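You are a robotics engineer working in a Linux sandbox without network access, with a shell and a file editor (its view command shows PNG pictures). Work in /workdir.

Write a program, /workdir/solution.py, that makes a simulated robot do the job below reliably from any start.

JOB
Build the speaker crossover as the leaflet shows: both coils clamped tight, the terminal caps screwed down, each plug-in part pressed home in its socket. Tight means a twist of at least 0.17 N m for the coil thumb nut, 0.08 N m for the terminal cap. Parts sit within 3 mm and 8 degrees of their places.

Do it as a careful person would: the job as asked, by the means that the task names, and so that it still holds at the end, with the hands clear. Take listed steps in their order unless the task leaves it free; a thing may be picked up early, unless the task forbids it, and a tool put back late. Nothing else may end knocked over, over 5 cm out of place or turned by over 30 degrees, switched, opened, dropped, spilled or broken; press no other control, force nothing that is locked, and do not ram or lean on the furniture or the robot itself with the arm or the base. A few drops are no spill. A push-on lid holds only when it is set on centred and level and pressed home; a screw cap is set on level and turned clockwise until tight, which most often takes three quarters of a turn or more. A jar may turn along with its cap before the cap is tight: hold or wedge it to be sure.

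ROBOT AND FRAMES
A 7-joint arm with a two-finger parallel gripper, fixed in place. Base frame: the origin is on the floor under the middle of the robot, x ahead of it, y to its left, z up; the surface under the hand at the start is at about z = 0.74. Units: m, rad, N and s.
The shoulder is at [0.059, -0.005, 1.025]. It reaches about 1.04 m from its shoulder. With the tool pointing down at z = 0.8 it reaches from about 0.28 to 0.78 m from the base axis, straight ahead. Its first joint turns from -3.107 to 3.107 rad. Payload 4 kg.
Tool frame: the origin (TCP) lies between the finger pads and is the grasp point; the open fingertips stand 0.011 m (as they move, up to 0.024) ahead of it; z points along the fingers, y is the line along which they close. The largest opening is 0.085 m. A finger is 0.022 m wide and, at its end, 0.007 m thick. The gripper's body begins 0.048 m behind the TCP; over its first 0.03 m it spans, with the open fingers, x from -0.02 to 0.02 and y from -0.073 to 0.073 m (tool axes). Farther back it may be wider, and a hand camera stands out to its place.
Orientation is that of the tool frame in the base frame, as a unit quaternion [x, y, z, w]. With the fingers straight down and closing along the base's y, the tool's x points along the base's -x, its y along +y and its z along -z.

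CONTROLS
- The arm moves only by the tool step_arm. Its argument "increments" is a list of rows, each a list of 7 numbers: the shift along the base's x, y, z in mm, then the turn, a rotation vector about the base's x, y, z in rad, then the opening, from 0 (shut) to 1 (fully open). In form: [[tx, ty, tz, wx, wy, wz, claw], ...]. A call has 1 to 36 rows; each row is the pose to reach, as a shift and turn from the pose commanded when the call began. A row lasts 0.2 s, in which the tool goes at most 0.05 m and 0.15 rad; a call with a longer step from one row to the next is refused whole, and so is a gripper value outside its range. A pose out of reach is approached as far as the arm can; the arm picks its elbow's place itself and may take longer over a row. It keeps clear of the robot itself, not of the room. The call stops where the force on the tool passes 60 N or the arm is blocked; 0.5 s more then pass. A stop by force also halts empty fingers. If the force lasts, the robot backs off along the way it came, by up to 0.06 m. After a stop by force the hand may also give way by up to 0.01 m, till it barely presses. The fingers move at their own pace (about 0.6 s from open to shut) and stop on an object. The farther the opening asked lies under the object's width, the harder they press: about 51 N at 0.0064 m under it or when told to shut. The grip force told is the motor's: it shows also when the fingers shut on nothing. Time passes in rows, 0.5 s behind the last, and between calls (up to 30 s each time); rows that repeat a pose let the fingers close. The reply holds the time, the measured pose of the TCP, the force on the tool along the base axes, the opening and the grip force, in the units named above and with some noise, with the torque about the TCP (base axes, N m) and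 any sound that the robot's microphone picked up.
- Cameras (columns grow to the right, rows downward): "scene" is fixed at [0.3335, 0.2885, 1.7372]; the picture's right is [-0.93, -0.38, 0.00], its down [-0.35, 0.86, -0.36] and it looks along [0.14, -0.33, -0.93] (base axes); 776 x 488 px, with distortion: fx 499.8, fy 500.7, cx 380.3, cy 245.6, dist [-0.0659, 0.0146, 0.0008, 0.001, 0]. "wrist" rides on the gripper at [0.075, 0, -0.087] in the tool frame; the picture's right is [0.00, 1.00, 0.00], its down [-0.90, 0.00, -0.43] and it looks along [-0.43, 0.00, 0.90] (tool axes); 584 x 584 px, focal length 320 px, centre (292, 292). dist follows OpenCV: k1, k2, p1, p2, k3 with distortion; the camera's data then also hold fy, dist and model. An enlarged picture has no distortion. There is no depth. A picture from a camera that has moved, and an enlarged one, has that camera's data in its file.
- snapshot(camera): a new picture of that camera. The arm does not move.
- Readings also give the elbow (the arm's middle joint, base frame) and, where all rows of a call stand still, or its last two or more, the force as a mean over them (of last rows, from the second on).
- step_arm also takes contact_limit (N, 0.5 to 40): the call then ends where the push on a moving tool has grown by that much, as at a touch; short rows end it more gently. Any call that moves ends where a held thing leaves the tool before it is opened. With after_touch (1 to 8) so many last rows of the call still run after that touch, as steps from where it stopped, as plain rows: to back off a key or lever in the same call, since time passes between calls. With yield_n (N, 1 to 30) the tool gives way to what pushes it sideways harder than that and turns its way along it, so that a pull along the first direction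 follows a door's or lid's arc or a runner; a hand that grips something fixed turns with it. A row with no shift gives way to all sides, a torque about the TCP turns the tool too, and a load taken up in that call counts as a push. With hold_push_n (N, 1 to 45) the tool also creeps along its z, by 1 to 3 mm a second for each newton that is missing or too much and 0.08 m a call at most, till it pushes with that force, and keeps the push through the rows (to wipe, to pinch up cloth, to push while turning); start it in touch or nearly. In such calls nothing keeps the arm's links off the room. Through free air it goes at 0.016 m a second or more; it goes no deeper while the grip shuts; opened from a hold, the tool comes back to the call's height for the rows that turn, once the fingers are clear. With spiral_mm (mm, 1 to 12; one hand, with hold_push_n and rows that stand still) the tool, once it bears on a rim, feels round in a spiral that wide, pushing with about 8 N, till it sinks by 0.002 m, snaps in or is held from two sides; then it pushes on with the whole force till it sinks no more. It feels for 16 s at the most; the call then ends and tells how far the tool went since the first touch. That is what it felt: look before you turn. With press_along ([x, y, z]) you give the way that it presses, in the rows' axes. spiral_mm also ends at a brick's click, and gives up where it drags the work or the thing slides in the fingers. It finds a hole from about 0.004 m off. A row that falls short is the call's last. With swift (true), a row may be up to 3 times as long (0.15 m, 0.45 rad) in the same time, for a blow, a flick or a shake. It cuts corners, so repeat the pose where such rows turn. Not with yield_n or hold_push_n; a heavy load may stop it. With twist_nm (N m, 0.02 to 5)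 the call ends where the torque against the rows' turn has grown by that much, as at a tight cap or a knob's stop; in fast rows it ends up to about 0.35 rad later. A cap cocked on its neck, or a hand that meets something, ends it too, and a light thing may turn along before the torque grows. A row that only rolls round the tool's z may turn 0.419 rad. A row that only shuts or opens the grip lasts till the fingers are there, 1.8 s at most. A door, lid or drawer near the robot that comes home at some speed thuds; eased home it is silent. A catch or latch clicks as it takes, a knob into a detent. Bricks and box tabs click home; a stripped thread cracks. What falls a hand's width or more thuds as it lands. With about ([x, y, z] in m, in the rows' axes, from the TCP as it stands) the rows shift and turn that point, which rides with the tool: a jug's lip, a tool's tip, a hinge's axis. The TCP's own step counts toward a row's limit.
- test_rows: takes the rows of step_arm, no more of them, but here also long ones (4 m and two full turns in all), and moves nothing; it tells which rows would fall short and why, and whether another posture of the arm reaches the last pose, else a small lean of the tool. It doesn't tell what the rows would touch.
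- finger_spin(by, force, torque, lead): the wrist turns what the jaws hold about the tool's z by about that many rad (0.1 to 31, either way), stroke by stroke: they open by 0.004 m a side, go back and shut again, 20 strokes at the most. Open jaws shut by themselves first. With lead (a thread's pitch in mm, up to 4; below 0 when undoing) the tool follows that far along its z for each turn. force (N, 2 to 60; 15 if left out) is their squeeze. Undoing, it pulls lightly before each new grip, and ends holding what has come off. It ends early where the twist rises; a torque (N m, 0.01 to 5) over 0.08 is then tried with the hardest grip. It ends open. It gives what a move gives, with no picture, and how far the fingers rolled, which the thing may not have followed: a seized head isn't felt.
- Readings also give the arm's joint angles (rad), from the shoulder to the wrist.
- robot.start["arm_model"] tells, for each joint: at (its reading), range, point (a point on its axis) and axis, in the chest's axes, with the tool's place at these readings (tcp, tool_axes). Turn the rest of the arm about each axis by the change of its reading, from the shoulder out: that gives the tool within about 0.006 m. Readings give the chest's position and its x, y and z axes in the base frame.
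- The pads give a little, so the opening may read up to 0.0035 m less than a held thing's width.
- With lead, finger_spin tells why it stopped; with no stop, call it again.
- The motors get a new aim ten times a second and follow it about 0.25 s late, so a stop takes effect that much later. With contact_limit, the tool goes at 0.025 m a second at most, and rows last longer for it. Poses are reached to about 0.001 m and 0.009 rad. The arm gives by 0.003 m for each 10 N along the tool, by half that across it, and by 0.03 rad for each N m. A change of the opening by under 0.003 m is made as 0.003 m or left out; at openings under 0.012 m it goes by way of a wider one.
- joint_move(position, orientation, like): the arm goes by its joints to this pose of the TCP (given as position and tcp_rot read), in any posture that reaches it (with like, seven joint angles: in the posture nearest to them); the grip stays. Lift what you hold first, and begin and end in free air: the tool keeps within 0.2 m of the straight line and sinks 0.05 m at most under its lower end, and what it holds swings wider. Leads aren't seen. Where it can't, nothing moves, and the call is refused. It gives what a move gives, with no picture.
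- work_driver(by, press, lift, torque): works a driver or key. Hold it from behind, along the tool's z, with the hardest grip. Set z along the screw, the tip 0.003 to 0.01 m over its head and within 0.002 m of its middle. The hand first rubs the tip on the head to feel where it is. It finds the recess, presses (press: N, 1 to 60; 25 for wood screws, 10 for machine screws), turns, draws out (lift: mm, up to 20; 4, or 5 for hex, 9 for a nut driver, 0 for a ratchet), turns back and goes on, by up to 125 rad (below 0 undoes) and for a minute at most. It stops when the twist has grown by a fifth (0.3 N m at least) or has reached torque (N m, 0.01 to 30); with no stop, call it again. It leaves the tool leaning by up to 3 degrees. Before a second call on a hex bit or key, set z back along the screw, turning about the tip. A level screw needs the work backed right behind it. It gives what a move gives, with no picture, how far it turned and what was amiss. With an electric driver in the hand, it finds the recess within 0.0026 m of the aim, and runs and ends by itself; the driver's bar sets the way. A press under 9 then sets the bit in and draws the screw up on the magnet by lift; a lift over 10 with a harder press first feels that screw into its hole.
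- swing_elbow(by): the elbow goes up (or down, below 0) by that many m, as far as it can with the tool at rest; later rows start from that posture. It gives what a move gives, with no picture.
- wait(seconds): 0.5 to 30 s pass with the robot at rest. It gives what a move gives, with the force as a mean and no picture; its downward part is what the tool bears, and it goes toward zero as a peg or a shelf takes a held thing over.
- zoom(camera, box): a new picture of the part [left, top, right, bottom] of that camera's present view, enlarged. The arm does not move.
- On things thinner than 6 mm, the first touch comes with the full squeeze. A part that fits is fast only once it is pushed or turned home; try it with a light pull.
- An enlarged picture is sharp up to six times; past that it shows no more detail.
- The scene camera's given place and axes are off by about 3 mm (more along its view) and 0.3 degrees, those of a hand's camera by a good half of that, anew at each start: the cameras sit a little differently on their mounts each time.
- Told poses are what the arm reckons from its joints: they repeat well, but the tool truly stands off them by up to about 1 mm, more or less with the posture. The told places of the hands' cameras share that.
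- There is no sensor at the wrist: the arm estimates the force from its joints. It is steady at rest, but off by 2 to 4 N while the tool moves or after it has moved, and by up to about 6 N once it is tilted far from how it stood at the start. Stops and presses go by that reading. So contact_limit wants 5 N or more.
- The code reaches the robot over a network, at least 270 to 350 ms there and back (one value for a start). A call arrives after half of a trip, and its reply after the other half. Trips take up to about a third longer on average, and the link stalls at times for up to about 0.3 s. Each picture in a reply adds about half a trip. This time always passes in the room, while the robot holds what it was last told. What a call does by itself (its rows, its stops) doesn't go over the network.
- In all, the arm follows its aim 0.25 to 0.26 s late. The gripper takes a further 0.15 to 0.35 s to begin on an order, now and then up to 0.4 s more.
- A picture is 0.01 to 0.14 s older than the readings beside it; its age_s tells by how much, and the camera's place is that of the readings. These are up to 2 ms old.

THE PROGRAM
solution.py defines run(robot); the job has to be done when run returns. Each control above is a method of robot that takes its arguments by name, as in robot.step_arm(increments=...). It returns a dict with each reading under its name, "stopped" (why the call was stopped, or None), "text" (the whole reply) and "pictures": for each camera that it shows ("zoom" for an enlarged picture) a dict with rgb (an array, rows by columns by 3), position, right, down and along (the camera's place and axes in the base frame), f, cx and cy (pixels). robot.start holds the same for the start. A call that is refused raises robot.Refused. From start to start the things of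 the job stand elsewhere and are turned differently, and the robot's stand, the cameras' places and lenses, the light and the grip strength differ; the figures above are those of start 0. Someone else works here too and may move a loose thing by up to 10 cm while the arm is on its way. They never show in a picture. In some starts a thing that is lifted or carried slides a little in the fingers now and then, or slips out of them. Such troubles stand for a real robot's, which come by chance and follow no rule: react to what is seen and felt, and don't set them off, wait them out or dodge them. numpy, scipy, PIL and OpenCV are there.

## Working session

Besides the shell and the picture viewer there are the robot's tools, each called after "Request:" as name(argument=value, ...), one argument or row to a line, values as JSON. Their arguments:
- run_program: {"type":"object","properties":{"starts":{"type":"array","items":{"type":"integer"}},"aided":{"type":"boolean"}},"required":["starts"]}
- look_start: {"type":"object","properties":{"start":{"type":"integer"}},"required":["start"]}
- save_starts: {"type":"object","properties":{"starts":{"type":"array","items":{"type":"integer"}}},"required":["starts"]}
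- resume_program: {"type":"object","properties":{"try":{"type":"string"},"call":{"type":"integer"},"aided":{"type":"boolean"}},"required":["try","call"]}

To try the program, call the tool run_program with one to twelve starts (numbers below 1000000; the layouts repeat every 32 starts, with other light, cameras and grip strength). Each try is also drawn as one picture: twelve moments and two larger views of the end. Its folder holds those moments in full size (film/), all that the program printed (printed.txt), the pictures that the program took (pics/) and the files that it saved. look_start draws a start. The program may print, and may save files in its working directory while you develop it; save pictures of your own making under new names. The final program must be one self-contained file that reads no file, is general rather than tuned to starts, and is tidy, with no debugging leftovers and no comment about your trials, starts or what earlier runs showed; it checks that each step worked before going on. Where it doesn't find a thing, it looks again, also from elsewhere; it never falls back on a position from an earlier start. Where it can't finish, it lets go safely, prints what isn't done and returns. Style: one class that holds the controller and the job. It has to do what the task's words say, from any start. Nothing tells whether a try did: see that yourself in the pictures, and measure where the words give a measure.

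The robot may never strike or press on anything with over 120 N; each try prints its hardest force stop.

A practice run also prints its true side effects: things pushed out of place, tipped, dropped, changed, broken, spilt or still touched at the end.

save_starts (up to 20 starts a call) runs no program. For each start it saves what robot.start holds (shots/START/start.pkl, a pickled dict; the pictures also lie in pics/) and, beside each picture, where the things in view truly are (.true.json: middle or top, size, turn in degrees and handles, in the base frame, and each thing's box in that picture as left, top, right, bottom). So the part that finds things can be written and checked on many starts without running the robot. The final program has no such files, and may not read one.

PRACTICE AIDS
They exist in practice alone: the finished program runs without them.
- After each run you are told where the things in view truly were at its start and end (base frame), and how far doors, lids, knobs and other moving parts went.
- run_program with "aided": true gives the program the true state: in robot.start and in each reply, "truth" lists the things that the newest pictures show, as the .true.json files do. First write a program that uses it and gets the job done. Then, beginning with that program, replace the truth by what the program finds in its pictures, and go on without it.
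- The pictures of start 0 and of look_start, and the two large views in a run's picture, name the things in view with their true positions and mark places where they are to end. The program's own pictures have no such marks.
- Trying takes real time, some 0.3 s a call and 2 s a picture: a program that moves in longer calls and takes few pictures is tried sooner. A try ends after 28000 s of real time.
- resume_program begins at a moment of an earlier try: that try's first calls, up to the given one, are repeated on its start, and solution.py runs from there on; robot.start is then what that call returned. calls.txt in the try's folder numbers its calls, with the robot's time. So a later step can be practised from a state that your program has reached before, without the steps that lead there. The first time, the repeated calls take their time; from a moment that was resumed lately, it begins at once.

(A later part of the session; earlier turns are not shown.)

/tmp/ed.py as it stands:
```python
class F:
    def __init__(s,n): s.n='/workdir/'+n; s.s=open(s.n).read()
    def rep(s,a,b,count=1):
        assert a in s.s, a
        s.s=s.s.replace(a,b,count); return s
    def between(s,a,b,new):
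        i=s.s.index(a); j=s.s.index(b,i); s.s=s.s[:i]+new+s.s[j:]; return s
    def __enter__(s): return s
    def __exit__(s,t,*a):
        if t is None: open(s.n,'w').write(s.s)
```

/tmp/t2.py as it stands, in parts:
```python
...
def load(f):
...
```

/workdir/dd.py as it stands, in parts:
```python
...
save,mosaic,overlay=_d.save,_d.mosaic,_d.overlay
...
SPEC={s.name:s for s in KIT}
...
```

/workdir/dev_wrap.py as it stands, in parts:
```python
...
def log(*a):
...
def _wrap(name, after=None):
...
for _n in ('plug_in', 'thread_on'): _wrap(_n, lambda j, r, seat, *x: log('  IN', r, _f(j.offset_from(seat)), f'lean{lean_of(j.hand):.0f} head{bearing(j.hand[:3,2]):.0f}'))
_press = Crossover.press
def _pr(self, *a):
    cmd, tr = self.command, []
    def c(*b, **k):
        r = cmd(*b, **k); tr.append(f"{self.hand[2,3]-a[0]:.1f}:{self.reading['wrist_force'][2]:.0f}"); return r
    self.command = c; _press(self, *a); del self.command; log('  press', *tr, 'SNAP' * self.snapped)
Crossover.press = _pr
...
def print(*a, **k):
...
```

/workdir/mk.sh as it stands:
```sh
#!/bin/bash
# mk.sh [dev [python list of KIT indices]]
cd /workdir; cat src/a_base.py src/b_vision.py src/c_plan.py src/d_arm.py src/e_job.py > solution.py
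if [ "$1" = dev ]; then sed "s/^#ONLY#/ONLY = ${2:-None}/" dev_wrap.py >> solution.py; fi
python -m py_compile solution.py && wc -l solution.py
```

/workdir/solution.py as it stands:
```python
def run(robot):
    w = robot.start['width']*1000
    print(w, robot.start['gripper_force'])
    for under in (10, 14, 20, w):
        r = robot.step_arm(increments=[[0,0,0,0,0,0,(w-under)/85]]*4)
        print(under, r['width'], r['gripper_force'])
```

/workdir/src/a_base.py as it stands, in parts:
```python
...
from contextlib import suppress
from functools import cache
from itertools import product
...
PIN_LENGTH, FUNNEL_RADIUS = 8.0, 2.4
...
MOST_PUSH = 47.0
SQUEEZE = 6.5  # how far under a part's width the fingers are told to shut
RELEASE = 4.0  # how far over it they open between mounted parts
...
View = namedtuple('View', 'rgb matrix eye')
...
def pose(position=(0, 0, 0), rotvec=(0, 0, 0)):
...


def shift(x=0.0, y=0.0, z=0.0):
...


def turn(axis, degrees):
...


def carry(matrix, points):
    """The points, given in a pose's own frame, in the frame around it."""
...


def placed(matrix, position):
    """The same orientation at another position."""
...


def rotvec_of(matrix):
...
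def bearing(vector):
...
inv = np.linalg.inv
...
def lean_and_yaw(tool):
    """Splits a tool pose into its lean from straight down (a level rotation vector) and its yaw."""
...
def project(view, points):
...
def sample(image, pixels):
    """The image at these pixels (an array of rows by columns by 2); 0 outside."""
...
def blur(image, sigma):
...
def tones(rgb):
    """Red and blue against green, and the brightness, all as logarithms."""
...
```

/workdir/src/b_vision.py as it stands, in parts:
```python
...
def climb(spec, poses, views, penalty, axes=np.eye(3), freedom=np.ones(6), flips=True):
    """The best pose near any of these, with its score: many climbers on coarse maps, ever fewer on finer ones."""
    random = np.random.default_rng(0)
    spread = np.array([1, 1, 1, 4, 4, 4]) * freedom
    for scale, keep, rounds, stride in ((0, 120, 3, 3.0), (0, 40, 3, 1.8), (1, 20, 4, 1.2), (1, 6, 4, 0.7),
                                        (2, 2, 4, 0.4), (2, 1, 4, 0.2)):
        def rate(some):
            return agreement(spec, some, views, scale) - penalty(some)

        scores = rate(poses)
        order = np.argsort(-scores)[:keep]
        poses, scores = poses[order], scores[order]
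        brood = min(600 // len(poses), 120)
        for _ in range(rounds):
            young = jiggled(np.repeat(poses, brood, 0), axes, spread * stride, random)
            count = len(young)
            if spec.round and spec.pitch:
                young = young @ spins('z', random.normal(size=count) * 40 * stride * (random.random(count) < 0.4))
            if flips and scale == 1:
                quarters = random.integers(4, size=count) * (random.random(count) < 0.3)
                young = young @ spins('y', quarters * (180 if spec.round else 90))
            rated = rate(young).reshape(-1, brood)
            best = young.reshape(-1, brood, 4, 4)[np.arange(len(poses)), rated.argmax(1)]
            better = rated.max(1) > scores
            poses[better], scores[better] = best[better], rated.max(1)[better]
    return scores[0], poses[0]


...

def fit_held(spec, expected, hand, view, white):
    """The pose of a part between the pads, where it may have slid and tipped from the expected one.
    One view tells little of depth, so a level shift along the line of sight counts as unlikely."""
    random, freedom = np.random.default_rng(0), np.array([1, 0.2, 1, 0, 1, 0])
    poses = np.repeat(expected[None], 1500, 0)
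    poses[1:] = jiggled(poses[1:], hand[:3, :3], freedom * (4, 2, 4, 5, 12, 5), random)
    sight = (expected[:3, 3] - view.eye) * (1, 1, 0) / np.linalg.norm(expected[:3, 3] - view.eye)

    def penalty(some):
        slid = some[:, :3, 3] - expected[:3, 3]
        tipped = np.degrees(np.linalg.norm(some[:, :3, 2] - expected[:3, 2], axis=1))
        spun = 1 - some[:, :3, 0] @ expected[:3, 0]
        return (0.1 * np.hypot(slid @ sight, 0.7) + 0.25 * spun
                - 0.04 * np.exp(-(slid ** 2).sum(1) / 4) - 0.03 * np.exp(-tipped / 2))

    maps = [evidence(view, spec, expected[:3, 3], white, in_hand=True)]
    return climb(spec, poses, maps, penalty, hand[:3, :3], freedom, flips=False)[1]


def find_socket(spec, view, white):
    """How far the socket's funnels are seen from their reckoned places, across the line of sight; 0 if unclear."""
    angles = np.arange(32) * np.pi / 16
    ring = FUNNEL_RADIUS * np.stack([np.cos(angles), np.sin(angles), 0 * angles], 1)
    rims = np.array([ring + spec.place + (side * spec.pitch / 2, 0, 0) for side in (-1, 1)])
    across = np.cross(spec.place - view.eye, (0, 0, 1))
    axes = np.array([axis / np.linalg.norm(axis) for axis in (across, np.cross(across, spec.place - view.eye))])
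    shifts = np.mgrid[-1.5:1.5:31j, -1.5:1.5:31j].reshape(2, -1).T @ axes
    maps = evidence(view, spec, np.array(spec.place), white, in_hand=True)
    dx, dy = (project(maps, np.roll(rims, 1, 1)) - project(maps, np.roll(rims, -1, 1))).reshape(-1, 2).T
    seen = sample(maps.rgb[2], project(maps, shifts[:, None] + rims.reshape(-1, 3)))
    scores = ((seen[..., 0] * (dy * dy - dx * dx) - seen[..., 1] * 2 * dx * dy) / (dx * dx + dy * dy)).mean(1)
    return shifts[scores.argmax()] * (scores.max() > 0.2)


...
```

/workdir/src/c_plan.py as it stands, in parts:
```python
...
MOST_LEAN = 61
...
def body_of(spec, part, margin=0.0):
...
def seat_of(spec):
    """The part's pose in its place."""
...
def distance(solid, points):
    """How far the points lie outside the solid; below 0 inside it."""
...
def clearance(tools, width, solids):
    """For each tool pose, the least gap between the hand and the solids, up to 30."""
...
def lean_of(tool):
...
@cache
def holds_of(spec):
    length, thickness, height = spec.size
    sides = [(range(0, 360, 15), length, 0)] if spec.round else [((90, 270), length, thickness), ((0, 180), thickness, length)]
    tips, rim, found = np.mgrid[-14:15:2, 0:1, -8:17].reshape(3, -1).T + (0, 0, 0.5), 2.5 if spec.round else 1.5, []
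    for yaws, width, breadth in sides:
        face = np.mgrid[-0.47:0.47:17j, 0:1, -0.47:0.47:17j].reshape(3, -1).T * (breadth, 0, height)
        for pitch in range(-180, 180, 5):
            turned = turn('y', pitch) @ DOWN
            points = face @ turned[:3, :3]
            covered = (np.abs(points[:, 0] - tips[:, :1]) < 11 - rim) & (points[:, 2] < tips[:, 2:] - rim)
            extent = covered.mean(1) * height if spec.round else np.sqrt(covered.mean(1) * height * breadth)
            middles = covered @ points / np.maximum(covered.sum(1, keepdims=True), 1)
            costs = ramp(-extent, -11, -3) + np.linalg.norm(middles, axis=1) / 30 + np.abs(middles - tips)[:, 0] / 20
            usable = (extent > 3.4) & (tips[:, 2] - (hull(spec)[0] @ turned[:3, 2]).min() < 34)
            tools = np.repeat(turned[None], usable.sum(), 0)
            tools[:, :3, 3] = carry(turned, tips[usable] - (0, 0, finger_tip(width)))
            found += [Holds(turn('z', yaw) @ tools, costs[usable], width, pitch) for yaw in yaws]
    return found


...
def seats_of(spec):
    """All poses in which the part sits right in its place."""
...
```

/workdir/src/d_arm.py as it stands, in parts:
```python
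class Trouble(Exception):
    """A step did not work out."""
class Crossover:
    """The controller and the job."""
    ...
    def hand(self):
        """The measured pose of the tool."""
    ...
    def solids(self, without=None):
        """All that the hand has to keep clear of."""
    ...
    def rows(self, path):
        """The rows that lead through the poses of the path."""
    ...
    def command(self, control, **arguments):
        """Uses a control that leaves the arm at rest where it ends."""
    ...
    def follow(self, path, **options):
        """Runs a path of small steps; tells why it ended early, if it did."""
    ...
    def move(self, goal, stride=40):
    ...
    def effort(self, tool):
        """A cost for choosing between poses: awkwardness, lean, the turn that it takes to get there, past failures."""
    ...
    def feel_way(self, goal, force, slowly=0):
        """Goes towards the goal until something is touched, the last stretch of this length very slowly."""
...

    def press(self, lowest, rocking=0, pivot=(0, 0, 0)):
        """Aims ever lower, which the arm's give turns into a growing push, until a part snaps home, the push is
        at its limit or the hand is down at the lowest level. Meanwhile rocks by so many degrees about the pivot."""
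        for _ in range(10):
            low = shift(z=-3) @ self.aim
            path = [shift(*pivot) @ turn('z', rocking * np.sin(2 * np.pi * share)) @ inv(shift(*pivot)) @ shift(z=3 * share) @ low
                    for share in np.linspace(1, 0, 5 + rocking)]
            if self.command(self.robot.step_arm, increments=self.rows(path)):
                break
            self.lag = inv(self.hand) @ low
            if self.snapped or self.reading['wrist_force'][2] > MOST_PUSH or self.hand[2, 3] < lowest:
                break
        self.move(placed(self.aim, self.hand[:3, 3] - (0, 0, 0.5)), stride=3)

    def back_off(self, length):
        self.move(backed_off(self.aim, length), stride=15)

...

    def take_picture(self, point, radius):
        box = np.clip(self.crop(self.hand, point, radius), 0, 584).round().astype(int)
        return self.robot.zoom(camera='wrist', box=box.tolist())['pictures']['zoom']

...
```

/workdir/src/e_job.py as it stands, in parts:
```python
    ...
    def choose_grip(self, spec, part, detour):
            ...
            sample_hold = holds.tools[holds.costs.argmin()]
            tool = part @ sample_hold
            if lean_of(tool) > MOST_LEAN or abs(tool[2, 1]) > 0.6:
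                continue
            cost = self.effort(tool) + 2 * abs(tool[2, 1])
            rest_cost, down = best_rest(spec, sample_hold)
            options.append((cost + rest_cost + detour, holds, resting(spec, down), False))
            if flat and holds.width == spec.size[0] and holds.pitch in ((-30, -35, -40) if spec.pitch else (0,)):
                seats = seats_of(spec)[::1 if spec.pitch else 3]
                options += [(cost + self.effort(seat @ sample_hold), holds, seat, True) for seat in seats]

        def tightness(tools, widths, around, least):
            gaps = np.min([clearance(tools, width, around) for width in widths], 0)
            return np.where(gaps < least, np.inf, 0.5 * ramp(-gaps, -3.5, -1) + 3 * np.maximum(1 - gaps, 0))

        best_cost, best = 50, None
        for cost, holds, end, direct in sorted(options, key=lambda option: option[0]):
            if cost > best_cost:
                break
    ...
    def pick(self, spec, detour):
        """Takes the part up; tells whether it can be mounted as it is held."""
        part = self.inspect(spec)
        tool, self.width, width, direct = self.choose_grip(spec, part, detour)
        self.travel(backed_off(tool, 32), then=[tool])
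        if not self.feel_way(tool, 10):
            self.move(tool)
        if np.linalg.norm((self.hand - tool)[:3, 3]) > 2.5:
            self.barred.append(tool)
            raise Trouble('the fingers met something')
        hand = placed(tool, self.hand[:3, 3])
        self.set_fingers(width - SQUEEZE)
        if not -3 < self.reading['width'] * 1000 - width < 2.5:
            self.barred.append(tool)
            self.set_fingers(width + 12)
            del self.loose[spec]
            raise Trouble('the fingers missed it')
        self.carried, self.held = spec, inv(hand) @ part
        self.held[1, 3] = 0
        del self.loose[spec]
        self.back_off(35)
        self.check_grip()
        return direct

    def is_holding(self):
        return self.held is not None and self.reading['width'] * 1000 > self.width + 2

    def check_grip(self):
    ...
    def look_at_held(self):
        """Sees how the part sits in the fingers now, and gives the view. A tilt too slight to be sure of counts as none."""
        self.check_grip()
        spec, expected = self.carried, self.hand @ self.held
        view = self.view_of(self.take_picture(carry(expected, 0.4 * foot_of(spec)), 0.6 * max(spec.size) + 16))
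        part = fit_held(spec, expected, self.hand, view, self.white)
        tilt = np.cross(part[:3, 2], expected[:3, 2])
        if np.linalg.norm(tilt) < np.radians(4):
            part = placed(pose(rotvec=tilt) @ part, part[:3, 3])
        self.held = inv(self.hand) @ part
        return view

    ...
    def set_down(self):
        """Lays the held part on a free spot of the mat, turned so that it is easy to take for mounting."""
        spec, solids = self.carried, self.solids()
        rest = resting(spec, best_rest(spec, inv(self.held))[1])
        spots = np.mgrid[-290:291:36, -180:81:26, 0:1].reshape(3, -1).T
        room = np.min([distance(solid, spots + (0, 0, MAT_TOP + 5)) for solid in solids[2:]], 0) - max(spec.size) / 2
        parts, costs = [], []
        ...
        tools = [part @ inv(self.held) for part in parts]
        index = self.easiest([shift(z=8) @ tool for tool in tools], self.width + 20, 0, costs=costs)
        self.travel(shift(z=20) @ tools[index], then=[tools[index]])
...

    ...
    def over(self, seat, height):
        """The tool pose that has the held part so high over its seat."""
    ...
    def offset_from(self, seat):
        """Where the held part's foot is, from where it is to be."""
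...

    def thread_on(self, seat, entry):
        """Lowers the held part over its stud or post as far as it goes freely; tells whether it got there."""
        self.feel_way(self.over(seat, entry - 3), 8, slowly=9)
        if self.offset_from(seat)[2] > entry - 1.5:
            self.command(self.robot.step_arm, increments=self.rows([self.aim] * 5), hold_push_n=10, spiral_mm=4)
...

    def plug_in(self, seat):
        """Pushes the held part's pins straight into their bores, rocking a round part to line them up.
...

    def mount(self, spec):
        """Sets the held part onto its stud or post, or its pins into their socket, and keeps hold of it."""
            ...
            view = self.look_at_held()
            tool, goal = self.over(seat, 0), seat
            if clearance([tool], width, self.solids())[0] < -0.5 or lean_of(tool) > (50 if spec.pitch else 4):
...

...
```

```bash
cd /workdir && cp -r src /tmp/src_027 && cat > /tmp/e1.py <<'E'
import sys;sys.path.insert(0,'/tmp')
from ed import F
with F('src/a_base.py') as f:
    f.rep("SQUEEZE = 6.5 ","SQUEEZE = 12.0 ")
    f.rep("from functools import cache","from functools import cache, lru_cache")
with F('src/c_plan.py') as f:
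    f.rep("@cache\ndef holds_of","@lru_cache(2)\ndef holds_of")
with F('src/b_vision.py') as f:
    f.rep("def find_socket(", '''def find_cross(spec, part, view):
    """How many degrees a round capacitor is turned from this pose, by the cross on its top, which lies at
    45 degrees to its pins; 0 if unclear."""
    step, turns = 0.2, np.arange(-30, 31)
    face = np.dstack(np.mgrid[-50:51, -50:51, 0:1])[..., [1, 0, 2]] * step + (0, 0, spec.size[2] / 2)
    light = tones(sample(view.rgb, project(view, carry(part, face))))[..., 2]
    dark = blur(cv2.morphologyEx(light, cv2.MORPH_BLACKHAT, np.ones((11, 11))), 1.0)
    arms = np.exp(1j * np.radians(turns[:, None, None] + [[45], [135], [225], [315]])) * np.linspace(1, 0.19 * spec.size[0], 10)
    spots = np.stack([arms.real, arms.imag], -1).reshape(-1, 2) / step
    middles = np.mgrid[35:66, 35:66].reshape(2, -1, 1).transpose(1, 2, 0)
    scores = np.sqrt(sample(dark, middles + spots)).reshape(-1, len(turns), 40).mean(2).max(0)
    return turns[scores.argmax()] * (scores.max() > 0.18)


def find_socket(''')
with F('src/d_arm.py') as f:
    f.between("    def press(", "    def back_off", '''    def press(self, lowest):
        """Aims ever lower, which the arm's give turns into a growing push, until a part snaps home, the push is
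        at its limit or the hand is down at the lowest level. Then eases off, and tells how hard it pushed."""
        for _ in range(10):
            low = shift(z=-3) @ self.aim
            stopped = self.command(self.robot.step_arm, increments=self.rows(between(self.aim, low, 0.8)))
            push = self.reading['wrist_force'][2]
            if not stopped:
                self.lag = inv(self.hand) @ low
            if stopped or self.snapped or push > MOST_PUSH or self.hand[2, 3] < lowest:
                break
        self.move(placed(self.aim, self.hand[:3, 3] - (0, 0, 0.5)), stride=3)
        return push

''')
    f.rep("    def take_picture(", '''    def is_hidden(self, spec, tool):
        """Whether other things keep the hand camera in this pose from seeing the part's place."""
        sight = np.linspace(spec.place, carry(tool, self.camera[:3, 3]), 30)[3:]
        return any(distance(body_of(other, seat_of(other)), sight).min() < 1 for other in self.mounted)

    def take_picture(''')
with F('src/e_job.py') as f:
    f.rep("""                seats = seats_of(spec)[::1 if spec.pitch else 3]
                options += [(cost + self.effort(seat @ sample_hold), holds, seat, True) for seat in seats]
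""","""                for seat in seats_of(spec)[::1 if spec.pitch else 3]:
                    blind = bool(spec.pitch) and self.is_hidden(spec, seat @ sample_hold)
                    options.append((cost + self.effort(seat @ sample_hold) + 2 * blind, holds, seat, True))
""")
    f.rep("* 1000 > self.width + 2","* 1000 > max(self.width + SQUEEZE - 5, 0)")
    f.rep("""        self.held = inv(self.hand) @ part
        return view""","""        if spec.round and spec.pitch:
            part = part @ turn('z', find_cross(spec, part, view))
        self.held = inv(self.hand) @ part
        return view""")
    f.rep("""        spots = np.mgrid[-290""","""        if (lean := lean_of(rest @ inv(self.held))) > MOST_LEAN:
            rest = placed(pose(rotvec=lean_and_yaw(rest @ inv(self.held))[0] * (55 / lean - 1)) @ rest, rest[:3, 3])
        rest[2, 3] -= min(clearance([rest @ inv(self.held)], self.width + SQUEEZE, solids[:2])[0] + 4, 0)
        spots = np.mgrid[-290""")
    f.rep("for tool in tools], self.width + 20, 0, costs=costs)","for tool in tools], self.width + SQUEEZE + 13, 0, costs=costs)")
    f.between("    def thread_on(","        if self.offset_from(seat)[2] > entry - 1.5",'''    def hover(self, seat, height):
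        """Brings the held part exactly so high over its seat."""
        if stopped := self.move(self.over(seat, height + 4), stride=8) or self.move(self.over(seat, height), stride=1):
            raise Trouble(stopped)

    def thread_on(self, seat, entry):
        """Lowers the held part over its stud or post as far as it goes freely; tells whether it got there."""
        self.hover(seat, entry + 2)
        self.feel_way(self.over(seat, entry - 3), 8, slowly=9)
''')
    f.between("    def plug_in(","    def mount(",'''    def set_pins(self, seat, height):
        """Lowers the held part's pins with a light push, aiming at this height over the seat; tells where they stay."""
        self.hover(seat, PIN_LENGTH + 2)
        if stopped := self.follow(between(self.aim, self.over(seat, height), 0.7)):
            raise Trouble(stopped)
        return self.offset_from(seat)[2]

    def plug_in(self, seat):
        """Pushes the held part into its socket, if its pins sink deeper there than on the socket's top beside
        the funnels. Tells whether they went in."""
        self.snapped = False
        on_top = self.set_pins(shift(y=-4.2) @ seat, 4)
        self.follow(between(self.aim, shift(z=8) @ self.aim, 3))
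        if self.set_pins(seat, 1.5) > on_top - 0.8:
            return False
        return self.press(self.over(seat, 0)[2, 3]) > 18 or self.snapped

''')
    f.between("            tool, goal = self.over(seat, 0), seat","            self.check_grip()\n            self.misses",'''            tool = self.over(seat, 0)
            if clearance([tool], width, self.solids())[0] < -0.5 or lean_of(tool) > (50 if spec.pitch else 4):
                raise Trouble('it has slid in the fingers')
            if spec.pitch:
                # The picture tells nothing along its line of sight, so after a miss the aim goes nearer or farther.
                onward = carry(turn('z', bearing(spec.place - view.eye)), ((0, 1.5, -1.5)[self.misses % 3], 0, 0))
                across = 0 if self.is_hidden(spec, self.hand) else find_socket(spec, view, self.white)
                went_on = self.plug_in(shift(*onward + across) @ seat)
            else:
                went_on = self.thread_on(seat, entry)
''')
with F('dev_wrap.py') as f:
    f.rep("self.command = c; _press(self, *a); del self.command; log('  press', *tr, 'SNAP' * self.snapped)","self.command = c; r = _press(self, *a); del self.command; log('  press', *tr[:-1], 'SNAP' * self.snapped); return r")
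    f.rep("_press = Crossover.press","_wrap('set_pins', lambda j, r, *x: log(f\"  pins {r:.1f}:{j.reading['wrist_force'][2]:.0f}\"))\n_fc = find_cross\ndef find_cross(*a):\n    r = _fc(*a); log('  cross', r); return r\n_press = Crossover.press")
E
python /tmp/e1.py; grep -n "max(self.width + SQUEEZE" src/e_job.py; cat > /tmp/c2.py <<'E'
import sys;sys.path.insert(0,'/workdir')
from dd import *
import inspect as I
src=open('/workdir/src/b_vision.py').read();a=src.index('def find_cross');exec(src[a:src.index('def find_socket')].replace("* (scores.max() > 0.18)",", scores.max(), np.median(scores)"))
R=pickle.load(open('/tmp/round.pkl','rb'));ims=[];t=time.time();out=[]
for r in R:
    s=SPEC[r['spec']];v=View(*r['views']);part=r['T'];tilt=np.cross(part[:3,2],r['expected'][:3,2])
    if np.linalg.norm(tilt)<np.radians(4): part=placed(pose(rotvec=tilt)@part,part[:3,3])
    a,sc,md=find_cross(s,part,v);T=part@turn('z',a);out.append((a,np.degrees(rotvec_of(T@inv(r['expected'])))[2]))
    g=np.linspace(-10,10,130);x,y=np.meshgrid(g,-g)
    im=sample(v.rgb,project(v,carry(T@turn('z',45),np.dstack([x,y,0*x+s.size[2]/2])))).copy()
    cv2.putText(im,f"{a} {sc:.2f} {md:.2f}",(2,12),0,.42,(255,0,0),1);ims.append(im)
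print(time.time()-t,np.array(out).T.round());save(ims,11)
E
OMP_NUM_THREADS=1 python /tmp/c2.py
```

```text
122:        return self.held is not None and self.reading['width'] * 1000 > max(self.width + SQUEEZE - 5, 0)
1.1732358932495117 [[ 3.  1.  1. -2. -2. -7.  4.  0.  3.  3.  1.  3. -1. -1.  0.  0.  1. -3. -2. -2.  0. -5. -2.  2.  3. -4. -3.  1.  4. -1. -2. -4. -5.  3. -3.  1.  5.  6. -2.  7.  0.  6.  4. -6.  4.  2. -1. -1.  4.
  -1. -4.  5.  7. -2.]
 [19.  1.  1.  1.  2.  0.  2. -1.  1. -1. -8. -1.  3. -3. -1.  1.  5.  0. -0.  3.  3.  2. -0.  1.  2.  1.  4.  1. -0.  3. -2. -1. -1.  2.  0. -3. -4. -1.  1. -4.  6.  1. -0.  3. -3. -1. -1. -1. -1.
   3. -2. -8. -1. -2.]]
```

View /workdir/pics/a.png

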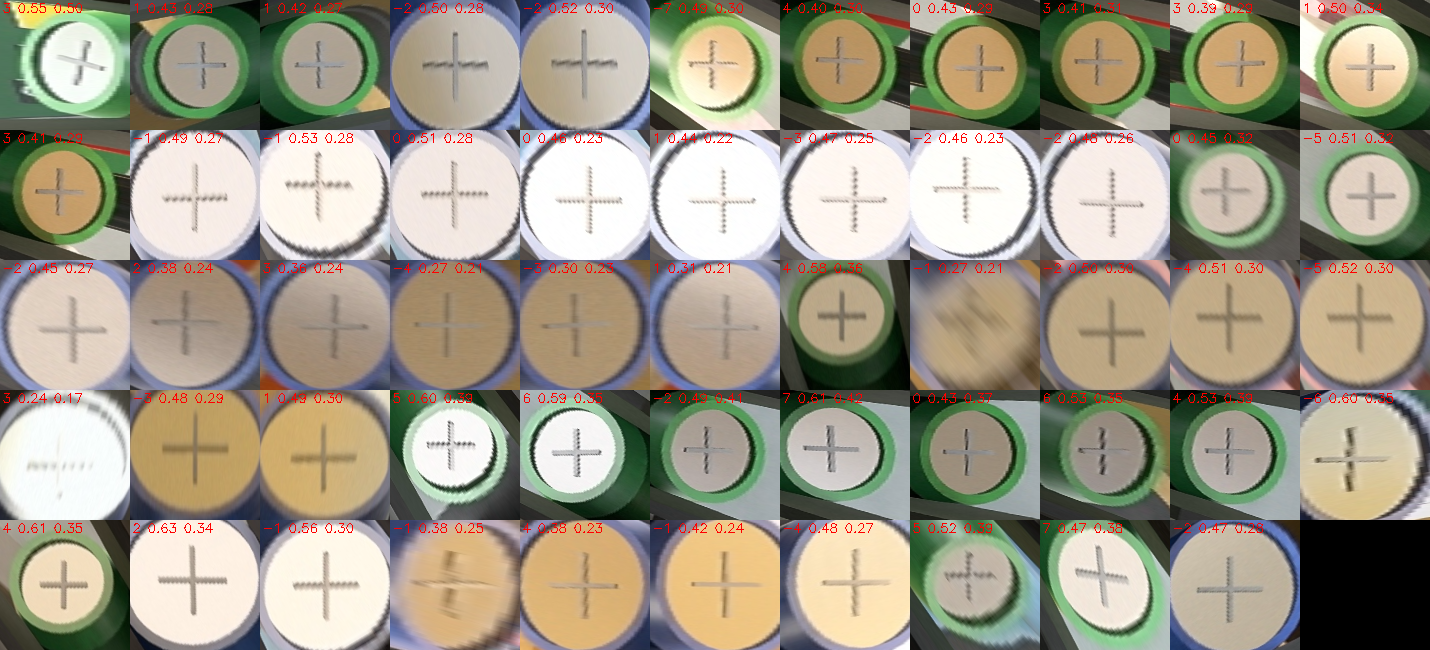

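```bash
cd /workdir && cat > /tmp/e1.py <<'E'
import sys;sys.path.insert(0,'/tmp')
from ed import F
with F('src/b_vision.py') as f:
    f.rep("np.mgrid[35:66, 35:66]","np.mgrid[28:73, 28:73]")
    f.rep("(scores.max() > 0.18)","(scores.max() > np.median(scores) + 0.05)")
with F('src/e_job.py') as f:
    f.rep("> max(self.width + SQUEEZE - 5, 0)","> self.width + SQUEEZE - 5")
    f.rep("""                    blind = bool(spec.pitch) and self.is_hidden(spec, seat @ sample_hold)
                    options.append((cost + self.effort(seat @ sample_hold) + 2 * blind, holds, seat, True))
""","""                    poor_sight = spec.pitch and 2 * self.is_hidden(spec, seat @ sample_hold) - spec.round * (holds.pitch + 30) / 15
                    options.append((cost + self.effort(seat @ sample_hold) + poor_sight, holds, seat, True))
""")
E
python /tmp/e1.py; sed -i 's/"\* (scores.max() > 0.18)"/"* (scores.max() > np.median(scores) + 0.05)"/' /tmp/c2.py; OMP_NUM_THREADS=1 python /tmp/c2.py; ./mk.sh dev "[10,12,13,14]"
```

```text
2.306776285171509 [[-17.   6.  -4.  -2.  -2.   3. -10.  -8.  -6.   5.  -7.   3.  -1.  -1.   0.   0.   1.  -3.  -2.  -2.   0.  -5.  -2.   2.   3.  -4.  -3.   1.   4.  -1.  -2.  -4.  -5.   3.  -3.   1.   3.   6.  -1.
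    4.   3.  -5.   2.  -6.   4.   2.  -1.  -1.   4.  -1.  -4. -11.   7.  -2.]
 [ -1.   6.  -4.   1.   2.  10. -12.  -9.  -8.   1. -16.  -1.   3.  -3.  -1.   1.   5.   0.  -0.   3.   3.   2.  -0.   1.   2.   1.   4.   1.  -0.   3.  -2.  -1.  -1.   2.   0.  -3.  -6.  -1.   2.
   -7.   9. -10.  -2.   3.  -3.  -1.  -1.  -1.  -1.   3.  -2. -24.  -1.  -2.]]
1664 solution.py
```

Request:
run_program(
  starts=[1,2,4,6,7,9,12,19],
  aided=true,
)

```text
start 1: the program ran to its end; ended at 522 s after 260 calls; force stops 0; side effects: none; picture: runs/029_start1/film.png
truly, at the start (base frame, m): large copper coil middle [0.69, 0.313, 0.762], turned 5.0 degrees; coil clamp disc middle [0.417, 0.481, 0.753], turned -86.0 degrees; small copper coil middle [0.725, 0.38, 0.76], turned -164.0 degrees; coil clamp disc middle [0.567, 0.41, 0.753], turned 153.0 degrees; coil thumb nut middle [0.591, 0.456, 0.755], turned -107.0 degrees; coil thumb nut middle [0.384, 0.154, 0.755], turned 38.0 degrees; terminal cap middle [0.45, 0.254, 0.758], turned 55.0 degrees; terminal cap middle [0.451, 0.364, 0.758], turned 150.0 degrees; bass capacitor middle [0.783, 0.283, 0.753], turned 37.0 degrees; midrange capacitor middle [0.565, -0.023, 0.758], turned -31.0 degrees; film capacitor middle [0.643, -0.111, 0.756], turned -145.0 degrees; cement resistor middle [0.622, -0.179, 0.754], turned -108.0 degrees; cement resistor middle [0.662, -0.192, 0.754], turned 7.0 degrees; speaker relay middle [0.354, -0.017, 0.753], turned -171.0 degrees; speaker fuse middle [0.38, 0.055, 0.754], turned 56.0 degrees; grey job board middle [0.547, 0.154, 0.749], turned -95.0 degrees
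truly, at the end (base frame, m): large copper coil middle [0.691, 0.313, 0.762], turned 5.0 degrees; coil clamp disc middle [0.417, 0.481, 0.753], turned -86.0 degrees; small copper coil middle [0.725, 0.38, 0.76], turned -164.0 degrees; coil clamp disc middle [0.567, 0.411, 0.753], turned 153.0 degrees; coil thumb nut middle [0.591, 0.456, 0.755], turned -107.0 degrees; coil thumb nut middle [0.384, 0.154, 0.755], turned 38.0 degrees; terminal cap middle [0.45, 0.254, 0.758], turned 55.0 degrees; terminal cap middle [0.451, 0.364, 0.758], turned 150.0 degrees; bass capacitor middle [0.571, 0.241, 0.786], turned 85.0 degrees; midrange capacitor middle [0.567, 0.197, 0.781], turned 85.0 degrees; film capacitor middle [0.563, 0.151, 0.778], turned -95.0 degrees; cement resistor middle [0.662, -0.192, 0.754], turned 7.0 degrees; speaker relay middle [0.578, 0.059, 0.779], turned -95.0 degrees; speaker fuse middle [0.381, 0.055, 0.754], turned 56.0 degrees; crossover board middle [0.603, 0.149, 0.777], turned -95.0 degrees; grey job board middle [0.548, 0.154, 0.749], turned -95.0 degrees
The crossover is built.

start 2: the program ran to its end; ended at 494 s after 261 calls; force stops 0; side effects: none; picture: runs/029_start2/film.png
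truly, at the start (base frame, m): large copper coil middle [0.61, 0.277, 0.762], turned -6.0 degrees; coil clamp disc middle [0.743, 0.419, 0.753], turned -86.0 degrees; small copper coil middle [0.724, 0.364, 0.76], turned -148.0 degrees; coil clamp disc middle [0.368, 0.024, 0.753], turned 13.0 degrees; coil thumb nut middle [0.467, 0.226, 0.755], turned -128.0 degrees; coil thumb nut middle [0.45, 0.414, 0.755], turned 166.0 degrees; terminal cap middle [0.525, 0.366, 0.758], turned 29.0 degrees; terminal cap middle [0.45, -0.153, 0.758], turned 166.0 degrees; bass capacitor middle [0.609, -0.154, 0.761], turned 21.0 degrees; midrange capacitor middle [0.67, -0.113, 0.758], turned 38.0 degrees; film capacitor middle [0.612, -0.221, 0.756], turned -139.0 degrees; cement resistor middle [0.412, -0.031, 0.754], turned -81.0 degrees; cement resistor middle [0.382, 0.116, 0.754], turned 17.0 degrees; speaker relay middle [0.472, 0.13, 0.755], turned 16.0 degrees; speaker fuse middle [0.531, -0.144, 0.754], turned 18.0 degrees
truly, at the end (base frame, m): large copper coil middle [0.61, 0.277, 0.762], turned -6.0 degrees; coil clamp disc middle [0.744, 0.419, 0.753], turned -86.0 degrees; small copper coil middle [0.725, 0.364, 0.76], turned -148.0 degrees; coil clamp disc middle [0.368, 0.024, 0.753], turned 13.0 degrees; coil thumb nut middle [0.467, 0.226, 0.755], turned -128.0 degrees; coil thumb nut middle [0.451, 0.414, 0.755], turned 166.0 degrees; terminal cap middle [0.525, 0.366, 0.758], turned 29.0 degrees; terminal cap middle [0.451, -0.153, 0.758], turned 166.0 degrees; bass capacitor middle [0.56, 0.186, 0.786], turned -97.0 degrees; midrange capacitor middle [0.554, 0.142, 0.781], turned 83.0 degrees; film capacitor middle [0.548, 0.097, 0.778], turned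 -97.0 degrees; cement resistor middle [0.413, -0.031, 0.754], turned -81.0 degrees; cement resistor middle [0.382, 0.116, 0.754], turned 17.0 degrees; speaker relay middle [0.561, 0.004, 0.779], turned 83.0 degrees; speaker fuse middle [0.531, -0.144, 0.754], turned 18.0 degrees; crossover board middle [0.588, 0.093, 0.777], turned -97.0 degrees
The crossover is built.

start 4: the program ran to its end; ended at 674 s after 345 calls; force stops 0; side effects: none; picture: runs/029_start4/film.png
truly, at the start (base frame, m): large copper coil middle [0.526, 0.368, 0.762], turned -52.0 degrees; coil clamp disc middle [0.433, 0.409, 0.753], turned 104.0 degrees; small copper coil middle [0.614, 0.379, 0.76], turned -44.0 degrees; coil clamp disc middle [0.346, 0.324, 0.753], turned -96.0 degrees; coil thumb nut middle [0.374, 0.224, 0.755], turned -13.0 degrees; coil thumb nut middle [0.599, 0.522, 0.755], turned -84.0 degrees; terminal cap middle [0.511, -0.047, 0.758], turned 37.0 degrees; terminal cap middle [0.4, 0.442, 0.758], turned -173.0 degrees; bass capacitor middle [0.704, 0.167, 0.76], turned -25.0 degrees; midrange capacitor middle [0.723, 0.138, 0.749], turned 24.0 degrees; film capacitor middle [0.692, 0.021, 0.756], turned 128.0 degrees; cement resistor middle [0.404, -0.046, 0.754], turned 134.0 degrees; cement resistor middle [0.714, -0.114, 0.754], turned -65.0 degrees; speaker relay middle [0.52, -0.117, 0.755], turned 56.0 degrees; speaker fuse middle [0.409, 0.004, 0.754], turned -159.0 degrees; grey job board middle [0.523, 0.178, 0.749], turned -81.0 degrees
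truly, at the end (base frame, m): large copper coil middle [0.526, 0.368, 0.762], turned -52.0 degrees; coil clamp disc middle [0.433, 0.41, 0.753], turned 104.0 degrees; small copper coil middle [0.615, 0.379, 0.76], turned -44.0 degrees; coil clamp disc middle [0.346, 0.324, 0.753], turned -96.0 degrees; coil thumb nut middle [0.374, 0.224, 0.755], turned -13.0 degrees; coil thumb nut middle [0.599, 0.522, 0.755], turned -84.0 degrees; terminal cap middle [0.511, -0.047, 0.758], turned 37.0 degrees; terminal cap middle [0.4, 0.443, 0.758], turned -173.0 degrees; bass capacitor middle [0.524, 0.267, 0.786], turned 99.0 degrees; midrange capacitor middle [0.531, 0.224, 0.781], turned 99.0 degrees; film capacitor middle [0.539, 0.179, 0.779], turned -81.0 degrees; cement resistor middle [0.404, -0.046, 0.754], turned 134.0 degrees; cement resistor middle [0.714, -0.114, 0.754], turned -65.0 degrees; speaker relay middle [0.577, 0.094, 0.779], turned -81.0 degrees; speaker fuse middle [0.41, 0.004, 0.754], turned -159.0 degrees; crossover board middle [0.578, 0.187, 0.777], turned -81.0 degrees
The crossover is built.

start 6: the program ran to its end; ended at 693 s after 344 calls; force stops 0; side effects: none; picture: runs/029_start6/film.png
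truly, at the start (base frame, m): large copper coil middle [0.478, 0.586, 0.762], turned 91.0 degrees; coil clamp disc middle [0.451, 0.656, 0.744], turned -118.0 degrees; small copper coil middle [0.526, 0.506, 0.76], turned -150.0 degrees; coil clamp disc middle [0.301, 0.58, 0.753], turned 170.0 degrees; coil thumb nut middle [0.343, 0.178, 0.755], turned -61.0 degrees; coil thumb nut middle [0.368, 0.592, 0.755], turned -119.0 degrees; terminal cap middle [0.336, 0.248, 0.758], turned -93.0 degrees; terminal cap middle [0.266, 0.478, 0.758], turned -114.0 degrees; bass capacitor middle [0.605, 0.057, 0.762], turned -141.0 degrees; midrange capacitor middle [0.64, 0.132, 0.758], turned 100.0 degrees; film capacitor middle [0.544, -0.017, 0.756], turned -170.0 degrees; cement resistor middle [0.385, -0.077, 0.754], turned 77.0 degrees; cement resistor middle [0.381, 0.14, 0.754], turned -78.0 degrees; speaker relay middle [0.284, 0.155, 0.754], turned -33.0 degrees; speaker fuse middle [0.53, -0.1, 0.745], turned -117.0 degrees; grey job board middle [0.436, 0.27, 0.749], turned -76.0 degrees
truly, at the end (base frame, m): large copper coil middle [0.478, 0.586, 0.762], turned 91.0 degrees; coil clamp disc middle [0.451, 0.656, 0.744], turned -118.0 degrees; small copper coil middle [0.526, 0.506, 0.76], turned -150.0 degrees; coil clamp disc middle [0.302, 0.58, 0.753], turned 170.0 degrees; coil thumb nut middle [0.343, 0.178, 0.755], turned -61.0 degrees; coil thumb nut middle [0.368, 0.593, 0.755], turned -119.0 degrees; terminal cap middle [0.336, 0.248, 0.758], turned -93.0 degrees; terminal cap middle [0.266, 0.478, 0.758], turned -114.0 degrees; bass capacitor middle [0.43, 0.36, 0.786], turned -76.0 degrees; midrange capacitor middle [0.441, 0.317, 0.781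], turned 104.0 degrees; film capacitor middle [0.452, 0.273, 0.778], turned -76.0 degrees; cement resistor middle [0.385, -0.076, 0.754], turned 77.0 degrees; cement resistor middle [0.381, 0.14, 0.754], turned -78.0 degrees; speaker relay middle [0.497, 0.191, 0.778], turned -76.0 degrees; speaker fuse middle [0.53, -0.1, 0.745], turned -117.0 degrees; crossover board middle [0.49, 0.284, 0.777], turned -76.0 degrees
The crossover is built.

start 7: the program ran to its end; ended at 575 s after 299 calls; force stops 0; side effects: none; picture: runs/029_start7/film.png
truly, at the start (base frame, m): large copper coil middle [0.595, 0.414, 0.762], turned 134.0 degrees; coil clamp disc middle [0.469, 0.546, 0.752], turned 83.0 degrees; small copper coil middle [0.628, 0.291, 0.758], turned -66.0 degrees; coil clamp disc middle [0.403, 0.124, 0.753], turned -63.0 degrees; coil thumb nut middle [0.565, 0.527, 0.755], turned 177.0 degrees; coil thumb nut middle [0.37, 0.312, 0.755], turned -128.0 degrees; terminal cap middle [0.323, 0.308, 0.758], turned 87.0 degrees; terminal cap middle [0.542, -0.093, 0.758], turned -125.0 degrees; bass capacitor middle [0.663, 0.188, 0.752], turned 26.0 degrees; midrange capacitor middle [0.65, -0.014, 0.758], turned -14.0 degrees; film capacitor middle [0.628, 0.059, 0.756], turned 13.0 degrees; cement resistor middle [0.315, 0.235, 0.754], turned 24.0 degrees; cement resistor middle [0.399, 0.232, 0.754], turned -71.0 degrees; speaker relay middle [0.525, 0.02, 0.755], turned 149.0 degrees; speaker fuse middle [0.477, -0.121, 0.754], turned -163.0 degrees; crossover board middle [0.52, 0.197, 0.777], turned -80.0 degrees
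truly, at the end (base frame, m): large copper coil middle [0.595, 0.414, 0.762], turned 134.0 degrees; coil clamp disc middle [0.469, 0.547, 0.751], turned 83.0 degrees; small copper coil middle [0.628, 0.291, 0.757], turned -66.0 degrees; coil clamp disc middle [0.403, 0.124, 0.753], turned -63.0 degrees; coil thumb nut middle [0.565, 0.527, 0.755], turned 177.0 degrees; coil thumb nut middle [0.37, 0.313, 0.755], turned -128.0 degrees; terminal cap middle [0.323, 0.308, 0.758], turned 87.0 degrees; terminal cap middle [0.542, -0.093, 0.758], turned -125.0 degrees; bass capacitor middle [0.465, 0.276, 0.786], turned 100.0 degrees; midrange capacitor middle [0.473, 0.233, 0.781], turned -80.0 degrees; film capacitor middle [0.481, 0.188, 0.778], turned -80.0 degrees; cement resistor middle [0.315, 0.235, 0.754], turned 24.0 degrees; cement resistor middle [0.399, 0.232, 0.754], turned -71.0 degrees; speaker relay middle [0.521, 0.103, 0.778], turned -80.0 degrees; crossover board middle [0.52, 0.197, 0.777], turned -80.0 degrees; grey job board middle [0.466, 0.187, 0.749], turned -80.0 degrees
The crossover is built.

start 9: the program ran to its end; ended at 740 s after 379 calls; force stops 0; side effects: none; picture: runs/029_start9/film.png
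truly, at the start (base frame, m): large copper coil middle [0.796, 0.349, 0.762], turned 177.0 degrees; coil clamp disc middle [0.524, 0.257, 0.753], turned -86.0 degrees; small copper coil middle [0.735, 0.234, 0.76], turned 59.0 degrees; coil clamp disc middle [0.463, 0.187, 0.753], turned 173.0 degrees; coil thumb nut middle [0.79, 0.415, 0.75], turned -5.0 degrees; coil thumb nut middle [0.47, 0.027, 0.755], turned -87.0 degrees; terminal cap middle [0.634, 0.242, 0.758], turned 22.0 degrees; terminal cap middle [0.457, 0.304, 0.758], turned 86.0 degrees; bass capacitor middle [0.68, -0.114, 0.762], turned 59.0 degrees; midrange capacitor middle [0.555, -0.139, 0.758], turned 138.0 degrees; film capacitor middle [0.628, -0.229, 0.756], turned 118.0 degrees; cement resistor middle [0.475, 0.235, 0.754], turned -134.0 degrees; cement resistor middle [0.394, -0.143, 0.754], turned 159.0 degrees; speaker relay middle [0.398, -0.081, 0.755], turned -88.0 degrees; speaker fuse middle [0.49, -0.263, 0.749], turned -131.0 degrees; grey job board middle [0.581, 0.094, 0.749], turned -102.0 degrees
truly, at the end (base frame, m): large copper coil middle [0.796, 0.349, 0.762], turned 177.0 degrees; coil clamp disc middle [0.525, 0.257, 0.753], turned -86.0 degrees; small copper coil middle [0.735, 0.234, 0.76], turned 59.0 degrees; coil clamp disc middle [0.463, 0.188, 0.753], turned 173.0 degrees; coil thumb nut middle [0.79, 0.416, 0.75], turned -4.0 degrees; coil thumb nut middle [0.47, 0.027, 0.755], turned -87.0 degrees; terminal cap middle [0.635, 0.242, 0.758], turned 22.0 degrees; terminal cap middle [0.458, 0.304, 0.758], turned 86.0 degrees; bass capacitor middle [0.615, 0.178, 0.786], turned -102.0 degrees; midrange capacitor middle [0.606, 0.135, 0.781], turned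 78.0 degrees; film capacitor middle [0.596, 0.09, 0.779], turned 78.0 degrees; cement resistor middle [0.475, 0.235, 0.754], turned -134.0 degrees; cement resistor middle [0.394, -0.143, 0.754], turned 159.0 degrees; speaker relay middle [0.601, -0.003, 0.779], turned 78.0 degrees; speaker fuse middle [0.49, -0.264, 0.749], turned -131.0 degrees; crossover board middle [0.636, 0.083, 0.777], turned -102.0 degrees
The crossover is built.

start 12: the program ran to its end; ended at 649 s after 332 calls; force stops 0; side effects: none; picture: runs/029_start12/film.png
truly, at the start (base frame, m): large copper coil middle [0.498, 0.547, 0.762], turned 94.0 degrees; coil clamp disc middle [0.284, 0.45, 0.753], turned -19.0 degrees; small copper coil middle [0.571, 0.476, 0.76], turned -171.0 degrees; coil clamp disc middle [0.449, 0.61, 0.753], turned -138.0 degrees; coil thumb nut middle [0.283, 0.258, 0.746], turned 130.0 degrees; coil thumb nut middle [0.374, 0.281, 0.755], turned -176.0 degrees; terminal cap middle [0.37, 0.553, 0.758], turned -142.0 degrees; terminal cap middle [0.324, 0.182, 0.758], turned -134.0 degrees; bass capacitor middle [0.637, 0.124, 0.761], turned 27.0 degrees; midrange capacitor middle [0.679, 0.006, 0.758], turned 11.0 degrees; film capacitor middle [0.639, 0.057, 0.756], turned -76.0 degrees; cement resistor middle [0.382, 0.388, 0.754], turned 9.0 degrees; cement resistor middle [0.395, 0.115, 0.754], turned -142.0 degrees; speaker relay middle [0.606, -0.087, 0.746], turned 162.0 degrees; speaker fuse middle [0.391, 0.153, 0.754], turned -161.0 degrees; grey job board middle [0.474, 0.28, 0.749], turned -78.0 degrees
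truly, at the end (base frame, m): large copper coil middle [0.498, 0.547, 0.762], turned 94.0 degrees; coil clamp disc middle [0.284, 0.45, 0.753], turned -19.0 degrees; small copper coil middle [0.571, 0.476, 0.76], turned -171.0 degrees; coil clamp disc middle [0.45, 0.611, 0.753], turned -138.0 degrees; coil thumb nut middle [0.283, 0.258, 0.746], turned 130.0 degrees; coil thumb nut middle [0.374, 0.281, 0.755], turned -176.0 degrees; terminal cap middle [0.37, 0.553, 0.758], turned -142.0 degrees; terminal cap middle [0.325, 0.182, 0.758], turned -134.0 degrees; bass capacitor middle [0.47, 0.37, 0.786], turned -78.0 degrees; midrange capacitor middle [0.48, 0.327, 0.781], turned -78.0 degrees; film capacitor middle [0.489, 0.282, 0.778], turned -78.0 degrees; cement resistor middle [0.384, 0.39, 0.754], turned 8.0 degrees; cement resistor middle [0.395, 0.115, 0.754], turned -142.0 degrees; speaker relay middle [0.532, 0.199, 0.779], turned -78.0 degrees; speaker fuse middle [0.391, 0.153, 0.754], turned -161.0 degrees; crossover board middle [0.528, 0.292, 0.777], turned -78.0 degrees
The crossover is built.

start 19: the program ran to its end; ended at 625 s after 321 calls; force stops 0; side effects: none; picture: runs/029_start19/film.png
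truly, at the start (base frame, m): large copper coil middle [0.681, 0.292, 0.762], turned -39.0 degrees; coil clamp disc middle [0.354, 0.194, 0.753], turned -57.0 degrees; small copper coil middle [0.573, 0.243, 0.76], turned 125.0 degrees; coil clamp disc middle [0.444, 0.284, 0.753], turned -129.0 degrees; coil thumb nut middle [0.401, 0.341, 0.755], turned -95.0 degrees; coil thumb nut middle [0.448, 0.419, 0.755], turned -175.0 degrees; terminal cap middle [0.355, -0.015, 0.758], turned 106.0 degrees; terminal cap middle [0.397, 0.034, 0.758], turned 106.0 degrees; bass capacitor middle [0.622, -0.095, 0.764], turned 1.0 degrees; midrange capacitor middle [0.736, -0.193, 0.749], turned 37.0 degrees; film capacitor middle [0.667, -0.084, 0.756], turned -178.0 degrees; cement resistor middle [0.595, -0.31, 0.745], turned 158.0 degrees; cement resistor middle [0.468, -0.1, 0.754], turned -39.0 degrees; speaker relay middle [0.537, -0.252, 0.758], turned 86.0 degrees; speaker fuse middle [0.342, -0.091, 0.752], turned -56.0 degrees; grey job board middle [0.52, 0.072, 0.749], turned -91.0 degrees
truly, at the end (base frame, m): large copper coil middle [0.682, 0.292, 0.762], turned -39.0 degrees; coil clamp disc middle [0.354, 0.194, 0.753], turned -57.0 degrees; small copper coil middle [0.573, 0.243, 0.76], turned 125.0 degrees; coil clamp disc middle [0.444, 0.284, 0.753], turned -129.0 degrees; coil thumb nut middle [0.401, 0.341, 0.755], turned -95.0 degrees; coil thumb nut middle [0.449, 0.419, 0.755], turned -175.0 degrees; terminal cap middle [0.397, 0.034, 0.758], turned 106.0 degrees; bass capacitor middle [0.537, 0.16, 0.786], turned -91.0 degrees; midrange capacitor middle [0.536, 0.116, 0.781], turned -91.0 degrees; film capacitor middle [0.535, 0.07,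 0.778], turned -91.0 degrees; cement resistor middle [0.595, -0.31, 0.745], turned 158.0 degrees; cement resistor middle [0.468, -0.1, 0.754], turned -39.0 degrees; speaker relay middle [0.558, -0.021, 0.779], turned -91.0 degrees; crossover board middle [0.575, 0.071, 0.777], turned -91.0 degrees; grey job board middle [0.52, 0.072, 0.749], turned -91.0 degrees; crossover leaflet middle [0.859, 0.042, 0.873], turned -87.0 degrees
The crossover is built.
```

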